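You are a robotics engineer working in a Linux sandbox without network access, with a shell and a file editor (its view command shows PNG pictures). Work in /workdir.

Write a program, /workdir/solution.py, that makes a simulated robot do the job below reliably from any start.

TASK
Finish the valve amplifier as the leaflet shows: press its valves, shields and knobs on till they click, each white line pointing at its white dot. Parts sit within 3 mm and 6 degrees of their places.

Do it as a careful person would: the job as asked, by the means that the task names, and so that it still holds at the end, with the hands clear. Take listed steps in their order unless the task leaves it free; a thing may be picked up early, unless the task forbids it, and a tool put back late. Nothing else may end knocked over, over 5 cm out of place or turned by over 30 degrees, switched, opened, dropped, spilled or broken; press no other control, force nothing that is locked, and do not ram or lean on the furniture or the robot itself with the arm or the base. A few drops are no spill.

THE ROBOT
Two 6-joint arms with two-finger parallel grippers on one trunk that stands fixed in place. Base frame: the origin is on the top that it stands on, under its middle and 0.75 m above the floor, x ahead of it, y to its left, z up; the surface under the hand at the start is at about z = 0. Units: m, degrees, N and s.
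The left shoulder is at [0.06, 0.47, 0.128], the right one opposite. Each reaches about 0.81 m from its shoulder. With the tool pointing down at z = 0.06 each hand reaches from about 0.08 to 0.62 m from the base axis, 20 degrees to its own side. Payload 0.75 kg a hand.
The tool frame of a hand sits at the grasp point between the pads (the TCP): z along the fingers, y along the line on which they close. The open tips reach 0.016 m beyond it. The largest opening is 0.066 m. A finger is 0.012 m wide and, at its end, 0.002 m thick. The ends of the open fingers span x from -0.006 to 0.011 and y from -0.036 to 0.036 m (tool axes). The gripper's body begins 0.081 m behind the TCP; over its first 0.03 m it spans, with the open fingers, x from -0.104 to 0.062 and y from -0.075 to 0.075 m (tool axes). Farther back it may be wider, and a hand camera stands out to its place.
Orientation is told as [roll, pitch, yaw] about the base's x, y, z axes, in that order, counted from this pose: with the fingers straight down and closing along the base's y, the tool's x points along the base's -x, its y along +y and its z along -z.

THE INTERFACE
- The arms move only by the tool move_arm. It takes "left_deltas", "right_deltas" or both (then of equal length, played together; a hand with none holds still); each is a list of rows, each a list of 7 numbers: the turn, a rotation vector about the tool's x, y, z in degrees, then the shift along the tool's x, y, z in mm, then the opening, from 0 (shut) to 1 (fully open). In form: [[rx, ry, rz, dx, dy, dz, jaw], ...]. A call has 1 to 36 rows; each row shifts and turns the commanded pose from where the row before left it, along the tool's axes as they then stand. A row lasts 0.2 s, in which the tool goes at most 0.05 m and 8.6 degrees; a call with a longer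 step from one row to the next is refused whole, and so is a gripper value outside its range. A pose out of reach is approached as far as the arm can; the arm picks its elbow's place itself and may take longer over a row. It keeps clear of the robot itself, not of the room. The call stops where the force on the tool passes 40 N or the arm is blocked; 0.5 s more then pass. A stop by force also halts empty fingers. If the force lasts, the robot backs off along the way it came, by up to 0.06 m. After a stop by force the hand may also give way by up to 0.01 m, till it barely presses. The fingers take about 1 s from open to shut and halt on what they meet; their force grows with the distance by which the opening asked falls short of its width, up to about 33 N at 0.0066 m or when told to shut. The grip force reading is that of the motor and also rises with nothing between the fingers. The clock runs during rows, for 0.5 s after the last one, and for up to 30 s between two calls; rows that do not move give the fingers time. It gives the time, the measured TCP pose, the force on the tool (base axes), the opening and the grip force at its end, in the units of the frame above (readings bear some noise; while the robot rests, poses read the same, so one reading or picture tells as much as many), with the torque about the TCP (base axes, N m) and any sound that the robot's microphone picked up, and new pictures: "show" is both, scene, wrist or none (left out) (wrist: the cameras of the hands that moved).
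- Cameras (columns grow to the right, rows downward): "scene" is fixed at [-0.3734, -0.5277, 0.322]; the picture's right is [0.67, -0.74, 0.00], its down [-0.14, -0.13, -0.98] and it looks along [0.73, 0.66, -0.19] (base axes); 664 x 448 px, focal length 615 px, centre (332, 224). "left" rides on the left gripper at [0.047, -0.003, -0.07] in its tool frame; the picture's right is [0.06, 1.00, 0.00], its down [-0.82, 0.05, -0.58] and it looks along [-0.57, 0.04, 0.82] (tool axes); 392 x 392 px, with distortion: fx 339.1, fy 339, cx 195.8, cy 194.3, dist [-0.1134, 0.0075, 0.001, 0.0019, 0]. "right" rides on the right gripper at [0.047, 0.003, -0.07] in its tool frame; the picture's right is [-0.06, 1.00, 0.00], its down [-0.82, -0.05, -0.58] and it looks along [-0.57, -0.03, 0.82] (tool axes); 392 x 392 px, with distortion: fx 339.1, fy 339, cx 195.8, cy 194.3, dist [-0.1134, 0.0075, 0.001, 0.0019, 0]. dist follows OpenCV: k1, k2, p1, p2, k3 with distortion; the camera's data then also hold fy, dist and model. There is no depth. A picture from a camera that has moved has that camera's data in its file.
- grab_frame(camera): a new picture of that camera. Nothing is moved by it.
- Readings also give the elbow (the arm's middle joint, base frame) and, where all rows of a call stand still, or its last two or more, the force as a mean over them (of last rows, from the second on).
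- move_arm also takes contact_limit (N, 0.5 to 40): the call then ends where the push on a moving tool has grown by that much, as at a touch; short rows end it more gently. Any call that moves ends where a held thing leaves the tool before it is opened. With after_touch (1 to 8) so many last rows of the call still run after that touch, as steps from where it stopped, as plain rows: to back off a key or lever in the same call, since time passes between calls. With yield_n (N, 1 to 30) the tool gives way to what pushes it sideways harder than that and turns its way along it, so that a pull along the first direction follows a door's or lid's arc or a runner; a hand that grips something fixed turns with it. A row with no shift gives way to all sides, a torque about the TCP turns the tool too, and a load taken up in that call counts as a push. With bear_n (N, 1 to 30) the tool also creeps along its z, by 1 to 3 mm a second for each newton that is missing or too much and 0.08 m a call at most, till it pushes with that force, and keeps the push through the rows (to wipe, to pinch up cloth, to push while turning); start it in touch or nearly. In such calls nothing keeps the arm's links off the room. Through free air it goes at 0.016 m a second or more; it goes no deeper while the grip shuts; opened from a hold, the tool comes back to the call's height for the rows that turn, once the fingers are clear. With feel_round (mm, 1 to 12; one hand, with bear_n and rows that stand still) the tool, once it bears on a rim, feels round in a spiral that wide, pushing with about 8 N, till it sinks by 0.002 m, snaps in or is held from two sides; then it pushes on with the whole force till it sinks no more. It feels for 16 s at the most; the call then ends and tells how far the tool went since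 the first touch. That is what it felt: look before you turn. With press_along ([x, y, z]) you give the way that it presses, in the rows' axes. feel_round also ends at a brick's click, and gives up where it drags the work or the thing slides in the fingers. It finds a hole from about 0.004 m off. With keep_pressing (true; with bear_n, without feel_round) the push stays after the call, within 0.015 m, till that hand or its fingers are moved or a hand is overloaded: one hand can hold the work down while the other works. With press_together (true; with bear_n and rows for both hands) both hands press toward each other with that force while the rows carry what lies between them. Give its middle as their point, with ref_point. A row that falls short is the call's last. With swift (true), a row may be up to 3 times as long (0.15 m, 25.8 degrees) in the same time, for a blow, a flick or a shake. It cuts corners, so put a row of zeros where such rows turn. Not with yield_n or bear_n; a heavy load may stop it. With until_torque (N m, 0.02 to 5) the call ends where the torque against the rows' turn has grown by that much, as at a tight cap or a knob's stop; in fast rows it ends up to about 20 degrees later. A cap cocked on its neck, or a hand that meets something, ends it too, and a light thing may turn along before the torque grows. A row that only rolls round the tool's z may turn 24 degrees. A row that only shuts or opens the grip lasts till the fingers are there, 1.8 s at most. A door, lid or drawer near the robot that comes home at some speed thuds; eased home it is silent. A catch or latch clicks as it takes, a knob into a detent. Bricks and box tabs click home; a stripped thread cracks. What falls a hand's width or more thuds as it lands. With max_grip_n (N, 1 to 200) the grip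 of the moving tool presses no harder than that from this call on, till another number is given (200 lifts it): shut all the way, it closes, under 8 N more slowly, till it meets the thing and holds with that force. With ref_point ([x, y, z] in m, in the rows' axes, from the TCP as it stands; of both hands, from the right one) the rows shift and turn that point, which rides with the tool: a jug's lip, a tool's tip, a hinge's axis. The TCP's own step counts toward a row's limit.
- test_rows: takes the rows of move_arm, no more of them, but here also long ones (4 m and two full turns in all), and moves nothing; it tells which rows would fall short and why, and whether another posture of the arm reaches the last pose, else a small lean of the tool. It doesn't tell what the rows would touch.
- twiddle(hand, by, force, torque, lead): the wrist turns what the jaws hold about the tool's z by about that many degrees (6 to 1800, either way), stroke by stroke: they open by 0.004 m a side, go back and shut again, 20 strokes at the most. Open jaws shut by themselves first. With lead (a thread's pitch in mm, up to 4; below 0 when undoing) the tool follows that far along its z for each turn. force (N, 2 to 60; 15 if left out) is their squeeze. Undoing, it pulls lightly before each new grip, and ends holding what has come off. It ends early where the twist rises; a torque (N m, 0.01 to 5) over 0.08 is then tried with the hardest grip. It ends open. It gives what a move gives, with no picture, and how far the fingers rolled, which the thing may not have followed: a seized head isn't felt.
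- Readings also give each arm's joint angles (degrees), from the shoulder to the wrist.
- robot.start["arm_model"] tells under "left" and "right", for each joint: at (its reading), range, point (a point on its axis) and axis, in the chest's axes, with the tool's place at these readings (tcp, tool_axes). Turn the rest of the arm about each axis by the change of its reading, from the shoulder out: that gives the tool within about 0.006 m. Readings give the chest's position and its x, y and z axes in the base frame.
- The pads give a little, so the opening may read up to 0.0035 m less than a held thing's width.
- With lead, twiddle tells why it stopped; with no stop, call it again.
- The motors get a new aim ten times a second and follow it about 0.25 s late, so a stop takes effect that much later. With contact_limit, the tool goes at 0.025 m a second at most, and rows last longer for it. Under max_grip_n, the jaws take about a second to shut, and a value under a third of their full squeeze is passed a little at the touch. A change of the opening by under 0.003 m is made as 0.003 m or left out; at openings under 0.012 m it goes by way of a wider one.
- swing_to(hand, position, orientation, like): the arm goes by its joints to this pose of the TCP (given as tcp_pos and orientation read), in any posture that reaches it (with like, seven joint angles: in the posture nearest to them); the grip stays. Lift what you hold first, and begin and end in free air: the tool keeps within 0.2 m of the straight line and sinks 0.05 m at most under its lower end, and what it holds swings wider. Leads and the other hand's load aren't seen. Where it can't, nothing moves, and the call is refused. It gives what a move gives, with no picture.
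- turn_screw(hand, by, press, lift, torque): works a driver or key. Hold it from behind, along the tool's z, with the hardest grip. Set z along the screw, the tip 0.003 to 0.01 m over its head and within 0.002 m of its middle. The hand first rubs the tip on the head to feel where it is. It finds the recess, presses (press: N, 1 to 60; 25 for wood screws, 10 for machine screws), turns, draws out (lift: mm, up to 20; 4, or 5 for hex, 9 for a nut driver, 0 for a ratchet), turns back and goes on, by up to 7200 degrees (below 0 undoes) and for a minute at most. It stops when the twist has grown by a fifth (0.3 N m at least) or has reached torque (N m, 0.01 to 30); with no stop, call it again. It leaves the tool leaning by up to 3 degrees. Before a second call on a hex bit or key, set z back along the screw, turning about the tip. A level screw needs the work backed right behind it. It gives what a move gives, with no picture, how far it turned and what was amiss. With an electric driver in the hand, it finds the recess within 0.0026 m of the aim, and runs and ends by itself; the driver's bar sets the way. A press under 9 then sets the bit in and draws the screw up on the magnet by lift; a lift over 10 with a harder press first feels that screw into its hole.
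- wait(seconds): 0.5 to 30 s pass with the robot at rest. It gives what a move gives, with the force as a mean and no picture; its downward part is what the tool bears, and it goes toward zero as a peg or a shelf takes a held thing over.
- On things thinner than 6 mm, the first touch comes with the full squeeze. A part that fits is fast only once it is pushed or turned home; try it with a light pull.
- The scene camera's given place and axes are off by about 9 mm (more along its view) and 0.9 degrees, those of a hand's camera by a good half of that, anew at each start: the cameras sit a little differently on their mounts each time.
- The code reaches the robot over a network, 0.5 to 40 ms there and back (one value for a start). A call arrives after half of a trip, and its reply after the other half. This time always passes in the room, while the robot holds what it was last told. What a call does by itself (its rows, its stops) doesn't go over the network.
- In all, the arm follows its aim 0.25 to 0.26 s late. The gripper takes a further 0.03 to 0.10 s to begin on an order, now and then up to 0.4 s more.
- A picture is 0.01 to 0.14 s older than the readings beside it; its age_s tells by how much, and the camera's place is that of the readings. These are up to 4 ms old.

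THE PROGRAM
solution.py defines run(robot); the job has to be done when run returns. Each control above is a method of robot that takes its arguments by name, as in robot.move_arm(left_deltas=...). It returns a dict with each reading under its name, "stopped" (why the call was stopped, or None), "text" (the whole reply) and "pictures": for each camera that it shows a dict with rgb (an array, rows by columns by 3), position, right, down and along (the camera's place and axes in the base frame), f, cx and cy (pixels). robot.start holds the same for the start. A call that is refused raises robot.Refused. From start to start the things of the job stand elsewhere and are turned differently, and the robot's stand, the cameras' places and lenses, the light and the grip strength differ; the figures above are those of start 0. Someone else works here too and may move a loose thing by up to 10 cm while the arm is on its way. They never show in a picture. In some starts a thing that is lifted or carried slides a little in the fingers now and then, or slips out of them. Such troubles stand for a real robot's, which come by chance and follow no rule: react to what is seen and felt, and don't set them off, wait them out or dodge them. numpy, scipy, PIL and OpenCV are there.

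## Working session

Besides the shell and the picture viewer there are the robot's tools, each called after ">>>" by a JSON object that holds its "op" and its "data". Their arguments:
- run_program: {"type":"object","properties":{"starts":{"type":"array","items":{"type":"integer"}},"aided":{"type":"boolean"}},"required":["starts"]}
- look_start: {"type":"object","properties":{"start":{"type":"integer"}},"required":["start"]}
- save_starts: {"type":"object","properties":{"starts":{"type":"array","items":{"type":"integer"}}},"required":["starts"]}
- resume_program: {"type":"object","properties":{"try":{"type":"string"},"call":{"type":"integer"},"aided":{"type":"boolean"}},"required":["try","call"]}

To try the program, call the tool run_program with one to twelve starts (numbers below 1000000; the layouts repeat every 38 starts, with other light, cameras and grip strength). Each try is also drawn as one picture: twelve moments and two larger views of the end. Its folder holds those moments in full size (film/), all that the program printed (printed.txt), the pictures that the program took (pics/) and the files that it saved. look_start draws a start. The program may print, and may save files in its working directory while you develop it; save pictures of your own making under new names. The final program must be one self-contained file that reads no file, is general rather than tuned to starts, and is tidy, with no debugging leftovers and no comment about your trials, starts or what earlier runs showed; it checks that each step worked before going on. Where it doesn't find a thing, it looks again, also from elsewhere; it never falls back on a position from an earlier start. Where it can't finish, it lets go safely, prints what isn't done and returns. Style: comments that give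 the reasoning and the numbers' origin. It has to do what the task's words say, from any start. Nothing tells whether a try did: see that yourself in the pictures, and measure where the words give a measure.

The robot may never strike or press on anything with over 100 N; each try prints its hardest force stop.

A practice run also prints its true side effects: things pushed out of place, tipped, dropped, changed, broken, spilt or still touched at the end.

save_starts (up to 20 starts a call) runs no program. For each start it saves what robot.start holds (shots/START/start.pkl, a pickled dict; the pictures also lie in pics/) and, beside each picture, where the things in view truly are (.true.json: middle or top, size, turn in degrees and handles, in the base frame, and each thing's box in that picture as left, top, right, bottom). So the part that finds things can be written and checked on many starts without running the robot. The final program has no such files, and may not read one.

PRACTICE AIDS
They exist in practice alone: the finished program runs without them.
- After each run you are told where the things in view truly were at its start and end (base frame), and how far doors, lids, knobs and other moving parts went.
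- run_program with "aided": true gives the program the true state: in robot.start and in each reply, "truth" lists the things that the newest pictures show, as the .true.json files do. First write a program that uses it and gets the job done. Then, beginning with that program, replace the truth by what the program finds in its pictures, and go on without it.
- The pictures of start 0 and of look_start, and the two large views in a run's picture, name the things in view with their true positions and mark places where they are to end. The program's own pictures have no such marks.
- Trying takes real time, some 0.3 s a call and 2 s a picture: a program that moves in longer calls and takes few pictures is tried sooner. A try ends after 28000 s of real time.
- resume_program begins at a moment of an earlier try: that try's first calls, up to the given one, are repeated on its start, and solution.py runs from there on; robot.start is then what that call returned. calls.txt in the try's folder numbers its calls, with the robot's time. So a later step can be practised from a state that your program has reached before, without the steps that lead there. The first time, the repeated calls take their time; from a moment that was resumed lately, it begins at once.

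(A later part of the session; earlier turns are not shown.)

```bash
cd /workdir; ls; cat /tmp/bash_jobs.1000/c9e22381b41c/rc; cat /tmp/bash_jobs.1000/c9e22381b41c/stdout | tail -20; cat /tmp/bash_jobs.1000/c9e22381b41c/stderr | tail; ps aux | grep python | head; wc -l src/*.py
```

```text
amp1.py
ba.py
cam.py
dat.py
e1.py
e10.py
e11.py
e12.py
e13.py
e14.py
e15.py
e16.py
e2.py
e3.py
e4.py
e5.py
e6.py
e7.py
e8.py
e9.py
ed.py
fits.pkl
flat0.pkl
flat1.pkl
fr.py
kfit.py
kfit2.py
kfit3.py
kin.py
lay.py
lg.py
lib0.py
lib1.py
mk.sh
mm.py
mont.py
o0.txt
o1.txt
o2.txt
off.py
parts0.pkl
parts1.pkl
pics
runs
sag.py
shots
show.py
side.py
solution.py
src
st.py
start0
t1.py
t10.py
t11.py
t12.py
t13.py
t14.py
t15.py
t16.py
t17.py
t18.py
t2.py
t3.py
t4.py
t5.py
t6.py
t7.py
t8.py
t9.py
tab.py
v
vv.pkl
x_common.py
x_dev.py
agent      877  0.0  0.0   4320  2664 ?        S    19:27   0:00 grep python
  289 src/a_base.py
  192 src/b_view.py
  191 src/c_world.py
  438 src/d_find.py
  198 src/e_plan.py
  344 src/f_job.py
 1652 totalcat: /tmp/bash_jobs.1000/c9e22381b41c/rc: No such file or directory
```

```bash
cd /workdir; cat src/a_base.py src/b_view.py
```

```text
from collections import namedtuple

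import cv2
import numpy as np
from scipy.optimize import least_squares
from scipy.spatial.transform import Rotation

MM = 0.001
DEG = np.pi / 180
EX, EY, UP = np.eye(3)
SIDES = ("left", "right")


# --------------------------------------------------------------------------- geometry

def unit(v):
    return v / (np.linalg.norm(v, axis=-1, keepdims=True) + 1e-12)


def turn(rotvec):
    """The rotation matrix of a rotation vector."""
    return cv2.Rodrigues(np.asarray(rotvec, float))[0]


def turns(axis, angles):
    """The rotation matrices about one axis for an array of angles."""
    cross, angles = np.cross(np.eye(3), axis), np.asarray(angles)[..., None, None]
    return np.eye(3) + np.sin(angles) * cross + (1 - np.cos(angles)) * (cross @ cross)


def turn_of(matrix):
    """The rotation vector of a rotation matrix."""
    return Rotation.from_matrix(matrix).as_rotvec()


def angle_between(a, b):
    return np.arccos(np.clip(unit(a) @ unit(b), -1, 1))


def heading(angle):
    return np.stack([np.cos(angle), np.sin(angle), 0.0 * angle], -1)


def wrapped(angle):
    return (angle + np.pi) % (2 * np.pi) - np.pi


def axes_from(z, x):
    """Axes with the given z, and with x as near to the given one as it can be."""
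    z = unit(np.asarray(z, float))
    x = x - z * (x @ z)
    if np.linalg.norm(x) < 1e-6:
        x = np.cross(z, [0.48, 0.6, 0.64])
    x = unit(x)
    return np.column_stack([x, np.cross(z, x), z])


class Pose:
    """A rigid placement, or an array of them. pose @ pose chains two, pose @ points places points."""

    def __init__(self, R=np.eye(3), p=(0, 0, 0)):
        self.R, self.p = R, np.array(p, float)

    def __matmul__(self, other):
        if isinstance(other, Pose):
            return Pose(self.R @ other.R, (self.R @ other.p[..., None])[..., 0] + self.p)
        return np.asarray(other) @ self.R.T + self.p

    def __getitem__(self, index):
        return Pose(self.R[index], self.p[index])

    def inv(self):
        return Pose(self.R.T, -self.R.T @ self.p)

    def local(self, points):
        return (points - self.p) @ self.R

    def shifted(self, by):
        return Pose(self.R, self.p + by)

    def nudged(self, step):
        """Turned about its own origin by step[:3] and shifted by step[3:], along the outer axes."""
        return Pose(turn(step[:3]) @ self.R, self.p + step[3:])

    def toward(self, other, share):
        return self.nudged(share * np.r_[turn_of(other.R @ self.R.T), other.p - self.p])

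    def gap(self, other):
        """The distance and the angle to another pose."""
        return np.linalg.norm(self.p - other.p), np.linalg.norm(turn_of(self.R.T @ other.R))


def flat_pose(x, y, yaw, z=0.0):
    return Pose(turn(UP * yaw), (x, y, z))


def yaw_of(pose):
    return np.arctan2(pose.R[1, 0], pose.R[0, 0])


# --------------------------------------------------------------------------- the arms

# Link lengths as robot.start["arm_model"] gives them.
UPPER_ARM = np.array([0.05955, 0, 0.3])
FOREARM, HAND = 0.3, 0.2
WRIST_TO_TOOL = np.array([[0, 0, 1], [0, 1, 0], [-1, 0, 0.0]])
# The joints' ranges less a margin. Past 76 degrees the waist meets the trunk; the wrist is kept
# bent one way, clear of its singular posture.
JOINT_RANGE = np.array([[-60, 74], [-95, 67], [16, 172], [-165, 165], [14, 122], [-169, 169]]) * DEG
PARKED = np.array([0, -30, 100, 0, 105, 0]) * DEG
# How far each joint trails its command through friction, measured by coming at a pose from both sides.
JOINT_LAG = np.array([0.1, 0.55, 0.4, 0.15, 0.15, 0.1]) * DEG
# How far each joint gives under the arm's own weight, for each metre of level lever to the TCP.
JOINT_SAG = np.array([0, 1.87, 1.35, 2.15, 1.39, 0]) * DEG
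JOINT_STIFFNESS = np.array([60, 265, 227, 78, 50, 10])
FULL_OPENING = 66 * MM
NO_ERRORS = np.zeros(17)


class Arm:
    """Kinematics of one arm. Joint angles are always those that the motors read; `errors` holds what
    calibration found between these and the truth: 6 joint offsets, the shoulder's shift (3) and tilt (2),
    and the turn (3) and shift (3) of the camera on its mount."""

    def __init__(self, side, start):
        self.side = side
        self.shoulder = np.add(start["chest position"], start["arm_model"][side]["point"][1])
        self.signs = np.array([-1, 1, 1, -1, 1, -1]) if side == "left" else np.ones(6)
        self.errors = NO_ERRORS
        self.opening, self.command, self.trim = FULL_OPENING, None, np.zeros(6)
        self.nominal_mount = read_tool(start, side).inv() @ read_camera(start["pictures"][side])

    def links(self, q, errors):
        """Elbow, wrist and tool pose."""
        a = (q + errors[:6]) * self.signs
        upper = turn([*errors[9:11], 0]) @ turn(UP * a[0]) @ turn(EY * a[1])
        fore = upper @ turn(EY * (a[2] - np.pi / 2))
        R = fore @ turn(EX * a[3]) @ turn(EY * a[4]) @ turn(EX * a[5]) @ WRIST_TO_TOOL
        elbow = self.shoulder + errors[6:9] + upper @ UPPER_ARM
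        wrist = elbow + fore[:, 0] * FOREARM
        return elbow, wrist, Pose(R, wrist + R[:, 2] * HAND)

    def tool(self, q):
        return self.links(q, self.errors)[2]

    def tool_as_read(self, q):
        return self.links(q, NO_ERRORS)[2]

    def jacobian(self, q):
        """How the TCP shifts (first three rows) and turns with each joint."""
        moved = [self.tool_as_read(q + 1e-4 * joint) for joint in np.eye(6)]
        here = self.tool_as_read(q)
        return np.array([np.r_[pose.p - here.p, turn_of(pose.R @ here.R.T)] for pose in moved]).T / 1e-4

    def sag(self, q):
        return JOINT_SAG * self.jacobian(q)[2]

    def wind_up(self, q, push):
        """How far the command has to lie beyond the joints for the tool to exert a force and torque."""
        return push @ self.jacobian(q) / JOINT_STIFFNESS

    def mount(self, errors=None):
        """The camera's pose in the tool frame."""
        return self.nominal_mount.nudged((self.errors if errors is None else errors)[11:])

    def solve(self, pose, errors=None):
        """The joint angles for a tool pose, or for an array of them."""
        errors = self.errors if errors is None else errors
        pose = Pose(turn([*errors[9:11], 0]), self.shoulder + errors[6:9]).inv() @ pose
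        x, y, z = np.moveaxis(pose.p - HAND * pose.R[..., 2], -1, 0)
        out, upper = np.hypot(x, y), np.linalg.norm(UPPER_ARM)
        span, crank = np.hypot(out, z), np.arctan2(UPPER_ARM[0], UPPER_ARM[2])
        rise = np.arccos(np.clip((upper ** 2 + span ** 2 - FOREARM ** 2) / (2 * upper * span), -1, 1))
        bend = np.arccos(np.clip((span ** 2 - upper ** 2 - FOREARM ** 2) / (2 * upper * FOREARM), -1, 1))
        waist, lean, elbow = np.arctan2(y, x), np.arctan2(out, z) - rise - crank, bend + crank
        W = turns(-EY, lean + elbow - np.pi / 2) @ turns(-UP, waist) @ pose.R @ WRIST_TO_TOOL.T
        a = [waist, lean, elbow, np.arctan2(W[..., 1, 0], -W[..., 2, 0]), np.arccos(np.clip(W[..., 0, 0], -1, 1)),
             np.arctan2(W[..., 0, 1], W[..., 0, 2])]
        return wrapped(np.stack(a, -1) * self.signs - errors[:6])

    def reach(self, pose, spare=0.0):
        """The joint angles for a true tool pose, or None if they are not within range by `spare`."""
        q = self.solve(pose)
        return q if range_left(q) > spare else None


def range_left(q):
    return np.minimum(q - JOINT_RANGE[:, 0], JOINT_RANGE[:, 1] - q).min(-1)


def read_tool(reply, side):
    turned = Rotation.from_euler("xyz", reply[side + "_orientation"], degrees=True).as_matrix()
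    return Pose(turned @ np.diag([-1.0, 1, -1]), reply[side + "_tcp_pos"])


def read_camera(picture):
    return Pose(axes_from(picture["along"], np.asarray(picture["right"])), picture["position"])


class Driver:
    """Sends moves to the robot and keeps its latest readings. Rows count from the commanded pose, which
    the robot doesn't report, so that is tracked here."""

    def __init__(self, robot):
        self.robot, self.reply = robot, robot.start
        self.arms = {side: Arm(side, robot.start) for side in SIDES}
        self.heard = ""
        for arm in self.arms.values():
            self.guess_command(arm, np.zeros(6))

    def joints(self, arm):
        """The TCP reading is finer than the joint readings, so it is used wherever both agree."""
        coarse = np.delete(self.reply[arm.side + "_joint angles"], 2) * DEG
        change = wrapped(arm.solve(read_tool(self.reply, arm.side), NO_ERRORS) - coarse)
        return coarse + change if np.abs(change).max() < 1 * DEG else coarse

    def tool(self, arm):
        return arm.tool(self.joints(arm))

    def width(self, arm):
        return self.reply[arm.side + "_width"]

    def load(self, arm):
        """The force and torque that the surroundings put on the tool."""
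        force = self.reply.get(arm.side + "_mean force", self.reply[arm.side + "_ft_force"])
        return np.r_[force, self.reply[arm.side + "_ft_torque"]]

    def guess_command(self, arm, load):
        q = self.joints(arm)
        arm.command = arm.tool_as_read(q + arm.sag(q) + arm.wind_up(q, -load))

    def send(self, arm, rows, **options):
        """Plays rows of (turn, shift); False if the robot stopped on the way."""
        for first in range(0, len(rows), 36):
            batch = np.array(rows[first:first + 36])
            deltas = np.c_[batch, np.full(len(batch), arm.opening / FULL_OPENING)].tolist()
            self.reply = self.robot.move_arm(**{arm.side + "_deltas": deltas}, **options)
            self.heard += str(self.reply.get("heard", ""))
            for row in batch:
                arm.command = arm.command @ Pose(turn(row[:3] * DEG), row[3:] * MM)
            if self.reply["stopped"] or "out of reach" in self.reply["text"]:
                self.guess_command(arm, self.load(arm))
                return False
        return True

    def play(self, arm, aims, **options):
        """Commands a list of joint angles as they are, one row each where that is not too long."""
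        rows = []
        poses = [arm.command] + [arm.tool_as_read(aim) for aim in aims]
        for a, b in zip(poses, poses[1:]):
            distance, angle = a.gap(b)
            count = int(max(distance / (48 * MM), angle / (8.4 * DEG))) + 1
            for k in range(count):
                step = a.toward(b, k / count).inv() @ a.toward(b, (k + 1) / count)
                rows.append(np.r_[turn_of(step.R) / DEG, step.p / MM])
        return self.send(arm, rows, **options)

    def follow(self, arm, path, stride=40 * MM, **options):
        """Moves through a list of joint angles. Each joint is led by its friction lag while it moves;
        the lead is taken back at the end, or the joint would creep on while the robot rests."""
        q = self.joints(arm)
        aims, lead = [], np.zeros(6)
        for goal in path:
            way = goal - q
            lead = np.clip(lead + 3 * way, -JOINT_LAG, JOINT_LAG)
            distance = np.linalg.norm(arm.tool(goal).p - arm.tool(q).p)
            count = int(max(distance / stride, np.abs(way).max() / (8 * DEG))) + 1
            aims += [q + way * k / count + lead for k in range(1, count + 1)]
            q = goal
        return self.play(arm, [aim + arm.sag(aim) + arm.trim for aim in aims + [aims[-1]] * 2 + [q]], **options)

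    def settle(self, arm, pose, within=0.6 * MM, tries=5):
        """Corrects the small rest by which the soft joints miss a pose."""
        q = arm.solve(pose)
        for _ in range(tries):
            distance, angle = self.tool(arm).gap(pose)
            if distance + 0.05 * angle < within or not self.follow(arm, [q]):
                break
            arm.trim = arm.trim + 0.3 * (q - self.joints(arm))
        return self.tool(arm).gap(pose)[0]

    def set_opening(self, arm, opening, **options):
        arm.opening = float(np.clip(opening, 0, FULL_OPENING))
        self.send(arm, np.zeros((2, 6)), **options)

    def look(self, arm):
        """A still row lets the arm come to rest and gives a picture together with its readings."""
        self.send(arm, np.zeros((1, 6)), show="wrist")
        return View(arm, self.joints(arm), self.reply["pictures"][arm.side], self.width(arm))


# --------------------------------------------------------------------------- pictures

class View:
    """A hand camera's picture with the pose that it was taken from."""

    def __init__(self, arm, q, picture, width):
        self.arm, self.q, self.width = arm, q, width
        self.rgb = np.asarray(picture["rgb"], np.uint8)
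        self.size = np.array(self.rgb.shape[1::-1])
        self.focal = np.array([picture["f"], picture.get("fy", picture["f"])])
        self.centre = np.array([picture["cx"], picture["cy"]])
        self.dist = np.asarray(picture.get("dist", np.zeros(5)), float)
        self.place()

    def place(self):
        self.tool = self.arm.tool(self.q)
        self.camera = self.tool @ self.arm.mount()

    def project(self, points, camera=None):
        """Pixels of points; those behind the camera or far outside its field get (-99, -99)."""
        P = (camera or self.camera).local(points)
        depth = np.maximum(P[..., 2], 1e-4)
        x, y = P[..., 0] / depth, P[..., 1] / depth
        k1, k2, p1, p2, k3 = self.dist
        r2 = x * x + y * y
        radial = 1 + r2 * (k1 + r2 * (k2 + r2 * k3))
        uv = np.stack([x * radial + 2 * p1 * x * y + p2 * (r2 + 2 * x * x),
                       y * radial + 2 * p2 * x * y + p1 * (r2 + 2 * y * y)], -1)
        return np.where((r2 < 1.5)[..., None], uv * self.focal + self.centre, -99.0)

    def inside(self, uv, border=2):
        return np.all((uv >= border) & (uv <= self.size - 1 - border), axis=-1)

    def pixel_size(self, point):
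        return max(self.camera.local(point)[2], 0.03) / self.focal[0]


def sample(image, uv):
    """Bilinear values of an image at pixels of any array shape; zero outside it."""
    flat = uv.reshape(-1, 2).astype(np.float32)
    grid = np.zeros((len(flat) // 1024 + 1, 1024, 2), np.float32)
    grid.reshape(-1, 2)[:len(flat)] = flat
    values = cv2.remap(image, grid, None, cv2.INTER_LINEAR)
    return values.reshape(-1, *image.shape[2:])[:len(flat)].reshape(uv.shape[:-1] + image.shape[2:])


def square(count, step):
    """A centred square grid of points in the plane z = 0."""
    line = (np.arange(count) - (count - 1) / 2) * step
    return np.stack([*np.meshgrid(line, line), np.zeros((count, count))], -1)


def vertex(before, at, after):
    """Where the parabola through three equally spaced values peaks, from the middle one."""
    return np.clip((before - after) / np.minimum(2 * (before - 2 * at + after), -1e-9), -1, 1)


def aimed(arm, eye, target, roll):
    """The tool pose that puts the camera at `eye`, facing `target`, its picture's right toward `roll`."""
    along = unit(target - eye)
    down = unit(np.cross(along, heading(roll)))
    return Pose(np.stack([np.cross(down, along), down, along], -1), eye) @ arm.mount().inv()


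# --------------------------------------------------------------------------- the amplifier

# The amplifier's frame lies on the table under its middle: x along the sockets, from GAIN to VOLUME,
# y toward the transformers. Its measures were triangulated from hand camera pictures.
DECK, SOCKET_TOP = 50.7 * MM, 64.5 * MM
SOCKETS = np.array([[-75, -2], [-25, -2], [26, -2], [75, -2]]) * MM
SHAFTS = np.array([[-62, -60], [0, -60], [62, -60]]) * MM
SOCKET_DOT, SHAFT_DOT = heading(-90 * DEG), heading(-135 * DEG)
PATCH_STEP = 0.4 * MM


def drawn(half, shape):
    """A smooth-edged template of a shape(x, y), given in mm."""
    count = int(2 * half * MM / PATCH_STEP)
    x, y, _ = np.moveaxis(square(4 * count, PATCH_STEP / 4) / MM, -1, 0)
    return cv2.resize(shape(x, y).astype(np.float32), (count, count), interpolation=cv2.INTER_AREA)


def socket_face(x, y):
    face = (np.hypot(x, y) < 15.5) & (np.hypot(x, y) > 4.2) & ~((np.abs(x) < 1.3) & (np.abs(y + 2.8) < 2.8))
    for pin in (np.arange(8) + 0.5) * 45 * DEG:
        face &= np.hypot(x - 8.7 * np.sin(pin), y - 8.7 * np.cos(pin)) > 1.4
    return face


def deck_marks():
    """(place, template) of the 4 socket faces, the 7 white dots and the 30 dial ticks."""
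    dot = drawn(4.8, lambda x, y: np.hypot(x, y) < 3)
    marks = [(np.r_[xy, SOCKET_TOP], drawn(11.2, socket_face)) for xy in SOCKETS]
    marks += [(np.r_[xy, DECK] + 24 * MM * SOCKET_DOT, dot) for xy in SOCKETS]
    marks += [(np.r_[xy, DECK] + 18 * MM * SHAFT_DOT, dot) for xy in SHAFTS]
    for angle in np.arange(-45, 199, 27) * DEG:
        c, s, _ = heading(angle)
        tick = drawn(3.6, lambda x, y: (np.abs(x * c + y * s) < 2) & (np.abs(y * c - x * s) < 0.5))
        marks += [(np.r_[xy, DECK] + 16.26 * MM * heading(angle), tick) for xy in SHAFTS]
    return marks


MARKS = deck_marks()


def match_marks(view, amp, marks, reach):
    """Looks for deck marks within `reach` of where they should be. Gives their places and pixels.
    Correlation is normalised, so that glare on the deck does no harm."""
    red = np.float32(view.rgb[..., 0])
    places, pixels = [], []
    for place, template in marks:
        if not view.inside(view.project(amp @ place), 5):
            continue
        grid = square(len(template) + 2 * int(reach / PATCH_STEP), PATCH_STEP)
        patch = sample(red, view.project(amp @ (place + grid)).clip(0, view.size - 1))
        blur = 0.9 * view.pixel_size(amp @ place) / PATCH_STEP
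        template = cv2.GaussianBlur(template, (0, 0), blur, borderType=cv2.BORDER_REPLICATE)
        score = cv2.matchTemplate(patch, template, cv2.TM_CCOEFF_NORMED)
        row, column = np.unravel_index(score.argmax(), score.shape)
        if score.max() > 0.7 and 0 < min(row, column) and max(row, column) < len(score) - 1:
            peak = np.array([column + vertex(*score[row, column - 1:column + 2]),
                             row + vertex(*score[row - 1:row + 2, column])])
            places.append(place)
            pixels.append(view.project(amp @ (place + np.r_[(peak - (len(score) - 1) / 2) * PATCH_STEP, 0])))
    return np.reshape(places, (-1, 3)), np.reshape(pixels, (-1, 2))


def track_amp(view, amp, doubt):
    """Refines the amplifier's pose in one view, from coarse marks to fine ones. `doubt` is how far the
    given pose may be off. Gives the pose, and the marks that agree with it."""
    step = np.zeros(6)
    spread = np.repeat([doubt / 0.25, doubt], 3)
    stages = [(22 * MM, MARKS[:4], 6), (8 * MM, MARKS[:11], 2), (3 * MM, MARKS, 0.7), (1.6 * MM, MARKS, 0.4)]
    for reach, marks, noise in stages:
        if reach > 3 * doubt and reach > 3 * MM:
            continue
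        places, pixels = match_marks(view, amp.nudged(step), marks, reach)
        if len(places):
            step = least_squares(lambda s: np.r_[(view.project(amp.nudged(s) @ places) - pixels).ravel() / noise,
                                                 s / spread], step, loss="cauchy", x_scale=0.01).x
    amp = amp.nudged(step)
    good = np.linalg.norm(view.project(amp @ places) - pixels, axis=1) < 1.2
    return amp, places[good], pixels[good]


def search_amp(view):
    """Finds the amplifier anywhere in a view, by its row of four pale sockets on blue."""
    step, middle = 2 * MM, np.array([0.3, 0.05, SOCKET_TOP])
    uv = view.project(middle + square(320, step))
    pale = np.log(sample(view.rgb, uv)[..., 0] + 20.0)
    guesses = []
    grid = square(100, step)
    for yaw in np.arange(0, 360, 4) * DEG:
        x, y, _ = np.moveaxis(grid @ turn(UP * yaw), -1, 0)
        discs = np.min([np.hypot(x - sx, y - sy) for sx, sy in SOCKETS], axis=0) < 15.5 * MM
        around = (np.abs(x) < 98 * MM) & (np.abs(y) < 24 * MM) & ~discs
        score = cv2.filter2D(pale, -1, (discs / discs.sum() - around / around.sum()).astype(np.float32))
        row, column = np.unravel_index(score.argmax(), score.shape)
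        guesses.append((score.max(), *(middle[:2] + (np.array([column, row]) - 159.5) * step), yaw))
    found = [track_amp(view, flat_pose(*guess[1:]), 10 * MM) for guess in sorted(guesses, reverse=True)[:6]]
    amp, places, _ = max(found, key=lambda result: len(result[1]))
    return amp if len(places) >= 14 else None


def calibrate(arms, amp, sightings):
    """Fits the arms' errors and the amplifier's place to sightings (view, amplifier's pose as the camera
    saw it). Gives the amplifier's pose and each sighting's miss."""
    # Expected sizes of the errors, from the robot's description.
    spread = np.repeat([2 * DEG, 4 * MM, 1.5 * MM, 0.3 * DEG, 0.5 * DEG, 5 * MM], [6, 2, 1, 2, 3, 3])

    def misses(x):
        errors, wanted, out = dict(zip(arms, x[3:].reshape(len(arms), -1))), flat_pose(*x[:3]), []
        for view, seen in sightings:
            mine = errors[view.arm]
            got = view.arm.links(view.q, mine)[2] @ view.arm.mount(mine) @ seen
            # A turn counts as the shift that it makes at 0.2 m, about the distance of view.
            out.append(np.r_[turn_of(got.R @ wanted.R.T) * 0.2, got @ (UP * DECK) - wanted @ (UP * DECK)])
        return np.array(out)

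    def cost(x):
        miss = misses(x).ravel() / (0.3 * MM)
        return np.r_[miss / (1 + (miss / 2) ** 2) ** 0.25, (x[3:].reshape(len(arms), -1) / spread).ravel()]

    first = np.r_[amp.p[:2], yaw_of(amp), np.ravel([arm.errors for arm in arms])]
    x = least_squares(cost, first, x_scale=0.01, ftol=1e-3).x
    for arm, errors in zip(arms, x[3:].reshape(len(arms), -1)):
        arm.errors = errors
    for view, _ in sightings:
        view.place()
    return flat_pose(*x[:3]), np.linalg.norm(misses(x), axis=1)
```

```bash
cd /workdir; cat src/c_world.py; cat o0.txt o1.txt o2.txt
```

```text
# --------------------------------------------------------------------------- the things on the table

def outside_by(*excess):
    """The signed distance to a box, from how far a point exceeds it along each axis."""
    return np.sqrt(sum(np.maximum(over, 0) ** 2 for over in excess)) + np.minimum(np.max(excess, 0), 0)


class Box:
    """A box between two corners, given in mm in some frame."""

    def __init__(self, frame, low, high):
        self.pose, self.half = frame @ Pose(p=np.add(low, high) / 2 * MM), np.subtract(high, low) / 2 * MM

    def distance(self, points):
        return outside_by(*np.moveaxis(np.abs(self.pose.local(points)) - self.half, -1, 0))

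    def depth(self, origin, rays):
        """How far along each ray the box is met; infinite where it is missed."""
        ends = [(side * self.half - self.pose.local(origin)) / (rays @ self.pose.R + 1e-12) for side in (-1, 1)]
        near, far = np.minimum(*ends).max(-1), np.maximum(*ends).min(-1)
        return np.where((near < far) & (near > 0), near, np.inf)


class Stack:
    """Cylinders (from height, to height, radius), given in mm, round the z axis of some frame."""

    def __init__(self, frame, cylinders):
        self.pose, self.cylinders = frame, np.array(cylinders) * MM

    def distance(self, points):
        x, y, z = np.moveaxis(self.pose.local(points), -1, 0)
        out = np.sqrt(x * x + y * y)
        return np.min([outside_by(out - r, np.maximum(low - z, z - high)) for low, high, r in self.cylinders], axis=0)


class Scene:
    """What is known to stand on the table. Until the survey has shown better, everything low and
    everything far ahead counts as taken."""

    def __init__(self, arms):
        self.robot = [Stack(Pose(), [(0, 600, 80)])]
        self.robot += [Stack(flat_pose(*arm.shoulder[:2], 0), [(0, 20, 105), (0, 160, 65)]) for arm in arms]
        self.clutter = [Box(Pose(), (-900, -900, 0), (900, 900, 125)), Box(Pose(), (460, -900, 0), (900, 900, 300))]
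        self.amp = self.valve_board = self.knob_board = self.leaflet = None
        self.parts = []

    def boxes(self):
        """The amplifier's case and transformers, and the two boards."""
        boxes = []
        if self.amp:
            boxes += [Box(self.amp, (-100, -90, 0), (100, 90, 50))]
            boxes += [Box(self.amp, (x - 5.5, -92, 0), (x + 5.5, 92, 52)) for x in (-105.5, 105.5)]
            boxes += [Box(self.amp, (x - 33, 42, 0), (x + 33, 83, 102)) for x in (-52, 52)]
        if self.valve_board:
            boxes += [Box(self.valve_board, (-62.5, -72.5, 0), (62.5, 72.5, 8)),
                      Box(self.valve_board, (-56, -65.5, 0), (56, 65.5, 23))]
        if self.knob_board:
            boxes += [Box(self.knob_board, (-65, -80, 0), (65, 80, 8))]
        if self.leaflet:
            boxes += [Box(self.leaflet @ Pose(turn(EX * -30 * DEG), (0, -98 * MM, 0)), (-210, 0, 0), (210, 150, 306))]
        return boxes

    def missing(self):
        return [kind for kind in (*VALVES, SHIELD, KNOB) if sum(part.kind is kind for part in self.parts) < kind.wanted]

    def fence(self):
        """Beyond the surveyed part of the table, other things count as standing everywhere."""
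        self.clutter = [Box(Pose(), (640, -900, 0), (900, 900, 900))]
        for sign in (1, -1):
            edge = max([sign * self.amp.p[1] + 0.46] + [sign * part.pose.p[1] + 0.07 for part in self.parts]) / MM
            near, far = sorted([sign * edge, sign * 1000])
            self.clutter += [Box(Pose(), (-900, near, 0), (900, far, 80)), Box(Pose(), (430, near, 0), (900, far, 300))]

    def solids(self, without=None):
        return self.robot + self.clutter + self.boxes() + [part.solid() for part in self.parts if part is not without]


def room(solids, points, ample=60 * MM):
    """The distance of each point from the table and from the nearest solid, true up to what is ample."""
    middle = points.reshape(-1, 3).mean(0)
    reach = np.linalg.norm(points - middle, axis=-1).max() + ample
    least = points[..., 2]
    for solid in solids:
        if solid.distance(middle) < reach:
            least = np.minimum(least, solid.distance(points))
    return least


# --------------------------------------------------------------------------- keeping clear

# A finger's cross-section as the other hand's camera shows it, in mm and tool axes: z, least and
# greatest x, and how far its inner and outer faces lie outside half the opening.
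FINGER = np.array([(-70, -21, 19, 6.5, 28), (-48, -28, 28, 5, 28), (-38, -25, 21, 4.5, 26.5),
                   (-20, -18, 16, 3, 18.5), (0, -9, 12, 1, 9), (16, -3, 8, 0, 2.5)]) * MM
# Balls (x, y, z, radius) round the rail, the two cameras and the wrist.
HAND_BALLS = np.array([(x, y, -87, 20) for x in (-10, 12) for y in range(-60, 61, 20)]
                      + [(47, 0, -80, 16), (-48, 0, -116, 30), (-74, 0, -118, 32), (-98, 0, -112, 32),
                         (-8, 0, -128, 42), (-8, 0, -164, 46), (-8, 0, -200, 46)]) * MM
LINK_RADIUS = 42 * MM
TRANSIT_ROOM = 15 * MM


def finger_skin():
    """Points on the finger that lies toward +y, at no opening; denser toward the tip."""
    points = []
    for z in np.array([16, 13, 9, 4, -2, -9, -17, -26, -37, -48, -60]) * MM:
        least, most, inner, outer = (np.interp(z, FINGER[:, 0], column) for column in FINGER[:, 1:].T)
        points += [(x, y, z) for x in np.linspace(least, most, 3 + int((most - least) / (11 * MM)))
                   for y in (inner, outer)]
        points += [(x, (inner + outer) / 2, z) for x in (least, most) if z < 0]
    return np.array(points)


FINGER_SKIN = finger_skin()


def fingers(opening):
    one = FINGER_SKIN + EY * opening / 2
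    return np.vstack([one, one * [1, -1, 1]])


def hand_balls(opening, load=np.zeros((0, 4))):
    """The whole hand with its load as balls in the tool frame; the fingers' have no radius."""
    return np.vstack([np.c_[fingers(opening), np.zeros(2 * len(FINGER_SKIN))], HAND_BALLS, load])


def along(a, b, count):
    return a + np.linspace(0, 1, count)[:, None] * (b - a)


def arm_room(solids, arm, q, balls):
    """The least room that the hand and forearm have in a posture, also from the arm's own links."""
    elbow, wrist, tool = arm.links(q, arm.errors)
    links = np.vstack([along(arm.shoulder, elbow, 7), along(elbow, wrist, 7)[1:]])
    front = tool @ HAND_BALLS[:-3, :3]
    own = np.linalg.norm(front[:, None] - links[:-1], axis=-1).min(1) - HAND_BALLS[:-3, 3] - 0.6 * LINK_RADIUS
    points, radii = np.vstack([tool @ balls[:, :3], links[6:]]), np.r_[balls[:, 3], [LINK_RADIUS] * 7]
    return min((room(solids, points) - radii).min(), own.min())


def arm_solids(arm, q):
    """An arm as the other one has to avoid it."""
    elbow, wrist, tool = arm.links(q, arm.errors)
    links = [Stack(Pose(axes_from(b - a, EX), a), [(-45, 345, 45)]) for a, b in ((arm.shoulder, elbow), (elbow, wrist))]
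    return links + [Box(tool, (-45, -62, -80), (65, 62, 18)), Box(tool, (-130, -80, -245), (65, 80, -65))]


def find_route(solids, arm, start, goal, balls, rng):
    """Postures that lead from one to another in free air: straight if that is clear, else by way of
    raised ones. None if there is no such way."""
    ends = [arm_room(solids, arm, q, balls) for q in (start, goal)]
    tips = [arm.tool(q).p for q in (start, goal)]

    def clear(a, b):
        for q in along(a, b, 2 + int(np.abs(b - a).max() / (3 * DEG)))[1:]:
            # Near an end that is itself close to something, the room needed grows with the distance gone.
            gone = np.linalg.norm(arm.tool(q).p - tips, axis=1)
            if arm_room(solids, arm, q, balls) < min(TRANSIT_ROOM, *(ends + 0.1 * gone - 2 * MM)):
                return False
        return True

    def raised(q, spread):
        pose = arm.tool(q).nudged(np.r_[rng.normal(0, 8 * spread, 3), rng.normal([0, 0, 2 * spread], spread)])
        return arm.solve(pose)

    if clear(start, goal):
        return [goal]
    for attempt in range(300):
        spread = 15 * MM + 0.15 * MM * attempt
        vias = [raised(q, spread) for q in ([(start + goal) / 2], [start, goal], [start], [goal])[attempt % 4]]
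        if all(arm.reach(arm.tool(q)) is not None for q in vias):
            if all(clear(a, b) for a, b in zip([start] + vias, vias + [goal])):
                return vias + [goal]
    return None


def viewpoints(solids, arm, start, target, distances, slants, merit, rng):
    """Yields postures that show a target from the given range of distances and of angles off the
    vertical, best first by merit(directions to the eye, postures) less the joints' travel."""
    slant = rng.uniform(*slants, (2500, 1)) * DEG
    directions = np.sin(slant) * heading(rng.uniform(0, 7, len(slant))) + np.cos(slant) * UP
    eyes = target + directions * rng.uniform(*distances, slant.shape)
    postures = arm.solve(aimed(arm, eyes, target, rng.uniform(0, 7, len(slant))))
    usable = (range_left(postures) > 3 * DEG) & (np.abs(postures[:, 3]) < 115 * DEG)
    postures, directions = postures[usable], directions[usable]
    balls = hand_balls(FULL_OPENING)
    for q in postures[np.argsort(0.06 * np.abs(postures - start).max(1) - merit(directions, postures))]:
        if arm_room(solids, arm, q, balls) > TRANSIT_ROOM:
            yield q
1 9+39s  3 1 0 ta0.25 sh0.23 sh0.19 ta0.15 sh0.24 kn0.37 sh0.33 kn0.28 kn!!(4,110,88)0.16
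0 6+36s  2 2 2 sh0.26 ta0.26 sh0.17 ta0.14 sh0.22 sh0.29 kn0.32 kn0.30 kn0.21
14 8+35s  2 1 1 ta0.20 ta0.21 sh0.14 sh0.11 sh0.37 sh0.37 kn0.35 kn0.30 kn0.21
19 9+34s  1 1 0 sh0.28 ta0.24 sh0.23 ta0.08 sh0.34 sh0.47 kn0.37 kn0.33 kn0.21
20 9+34s  2 1 1 ta0.18 sh0.23 sh0.10 ta0.07 sh0.33 sh0.33 kn0.35 kn0.32 kn0.32
5 8+39s  2 0 1 ta0.13 sh0.21 ta0.16 sh0.12 sh0.35 sh0.29 kn0.26 kn0.27 kn0.23
9 9+36s  3 1 1 sh0.30 ta0.19 sh0.18 ta0.09 sh0.39 sh0.28 kn0.23 kn0.30 kn0.19
23 9+43s ['shield'] 3 1 3 sh0.30 ta0.18 sh0.27 ta0.11 sh0.23 kn0.28 kn0.29 kn0.13
12 9+31s ['tall valve'] 2 1 1 sh0.30 ta0.25 sh0.22 sh0.34 sh0.36 kn0.31 kn0.30 kn0.26
18 10+38s  1 1 1 ta0.14 sh0.19 sh0.16 ta0.11 sh0.36 sh0.30 kn0.34 kn0.31 kn0.27
2 9+37s  3 2 1 sh0.21 sh0.18 ta0.09 ta0.06 sh0.36 sh0.38 kn0.32 kn0.32 kn0.41
27 9+51s  2 0 0 sh0.20 ta0.16 sh0.15 ta0.09 sh0.40 sh0.34 kn0.33 kn0.17 kn0.16
7 9+45s  4 2 2 ta0.23 sh0.16 sh0.15 ta0.04 sh0.35 sh0.24 kn0.18 kn!!(1,8,0)0.13 kn0.08
25 57shh -0.5,0.1 L0.78 0.9 | 58shh -0.5,-0.0 L0.64 0.3 | 65shh -2.4,0.6 L0.88 0.1 | 66shh -3.9,1.9 L0.81 0.4 | 73tah -0.1,-0.1 L0.90 0.3 | 74tah -0.1,-0.4 L0.82 -0.0 | 81tah -2.7,-0.4 L0.87 -3.6 | 82tah -0.3,0.7 L0.71 -3.6
37 59shh -1.0,0.1 L0.92 -0.0 | 60shh -1.0,0.1 L0.73 -0.6 | 67shh 3.0,0.4 L0.39 -4.2 | 68shh 3.1,0.2 L0.33 -4.2 | 75tah -0.0,0.1 L1.04 -0.2 | 76tah 0.0,0.1 L1.05 0.0 | 83tah 0.4,-0.1 | 84tah 2.2,0.6 | 91tah 0.3,-0.1 L0.81 -0.2 | 92tah 0.4,0.5 L0.95 -0.3 | 99shh 0.3,-0.5 | 100shh 0.1,-0.8 | 107shh 0.1,-0.3 | 108shh 0.1,-0.2 | 115shh 0.7,0.5 | 116shh 0.6,0.6 | 126knh 0.1,-0.2 L1.24 -0.3 | 127knh 0.2,-0.1 L1.21 -0.2 | 134knh 0.1,0.6 L1.17 0.0 | 135knh 0.0,0.6 L1.08 0.7 | 142knh 0.1,0.2 L0.94 0.3 | 143knh 0.0,0.1 L1.00 0.6
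4 57shh -0.5,0.8 L0.85 0.2 | 58shh -3.8,-1.3 L0.73 0.5 | 65shh -2.5,0.1 L0.79 0.2 | 66shh -0.2,-0.2 L0.67 1.0 | 73tah 0.2,0.0 L0.85 -0.3 | 74tah 0.2,0.2 L0.76 0.6 | 81tah 0.2,0.6 L0.79 -1.9 | 82tah -2.3,0.5 L0.68 -2.2 | 89shh 0.1,0.2 | 90shh 0.2,-0.2 | 97shh -0.2,-0.2 | 98shh -0.0,0.6 | 105shh -0.1,-0.2 | 106shh -0.1,-0.1 | 121knh -0.7,0.4 L0.95 -1.0 | 122knh -0.7,0.6 L0.93 -0.6 | 129knh -0.4,0.2 | 130knh -0.3,-0.1 | 137knh -0.2,0.6 | 138knh -0.0,0.9 | 145knh -0.1,0.1 L0.88 0.6 | 146knh -0.4,0.1 L0.89 -0.0
3 57shc -3.2,1.2 L0.80 -0.9 | 58shh -3.7,-0.9 L0.80 -0.8 | 59shh -3.2,-0.8 L0.74 -0.9 | 60shi -2.8,1.1 L0.70 -0.6 | 61shp -2.8,0.9 L0.70 -0.7 | 68shc -2.5,-0.8 L0.94 -1.4 | 69shh -2.5,-0.8 L0.81 -1.2 | 70shh -2.2,0.4 L0.79 -0.9 | 71shi -2.5,0.2 L0.76 -0.6 | 72shp -2.5,0.2 L0.76 -0.7 | 79tac 0.2,0.0 L0.90 0.3 | 80tah 0.1,0.1 L0.92 0.1 | 81tah 0.2,0.0 L0.91 0.3 | 82tai 0.2,0.1 L0.87 0.2 | 83tap 0.2,0.3 L0.84 -1.2 | 90tac 0.9,0.1 | 91tah 1.1,0.3 | 92tah 1.3,0.2 | 99tac -0.1,0.0 L0.95 0.1 | 100tah -0.3,-0.0 L0.89 -0.1 | 101tah -0.2,0.1 L0.90 -1.1 | 102tai -0.1,0.1 L0.87 -1.2 | 103tap -0.4,0.1 L0.86 -0.5
31 57shc -2.6,0.4 L0.82 -1.1 | 58shh -2.4,-0.5 L0.67 -0.9 | 59shh -3.2,1.2 L0.58 -1.1 | 60shi -2.3,0.5 L0.32 -1.6 | 61shp -2.2,0.4 L0.35 -0.9
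```

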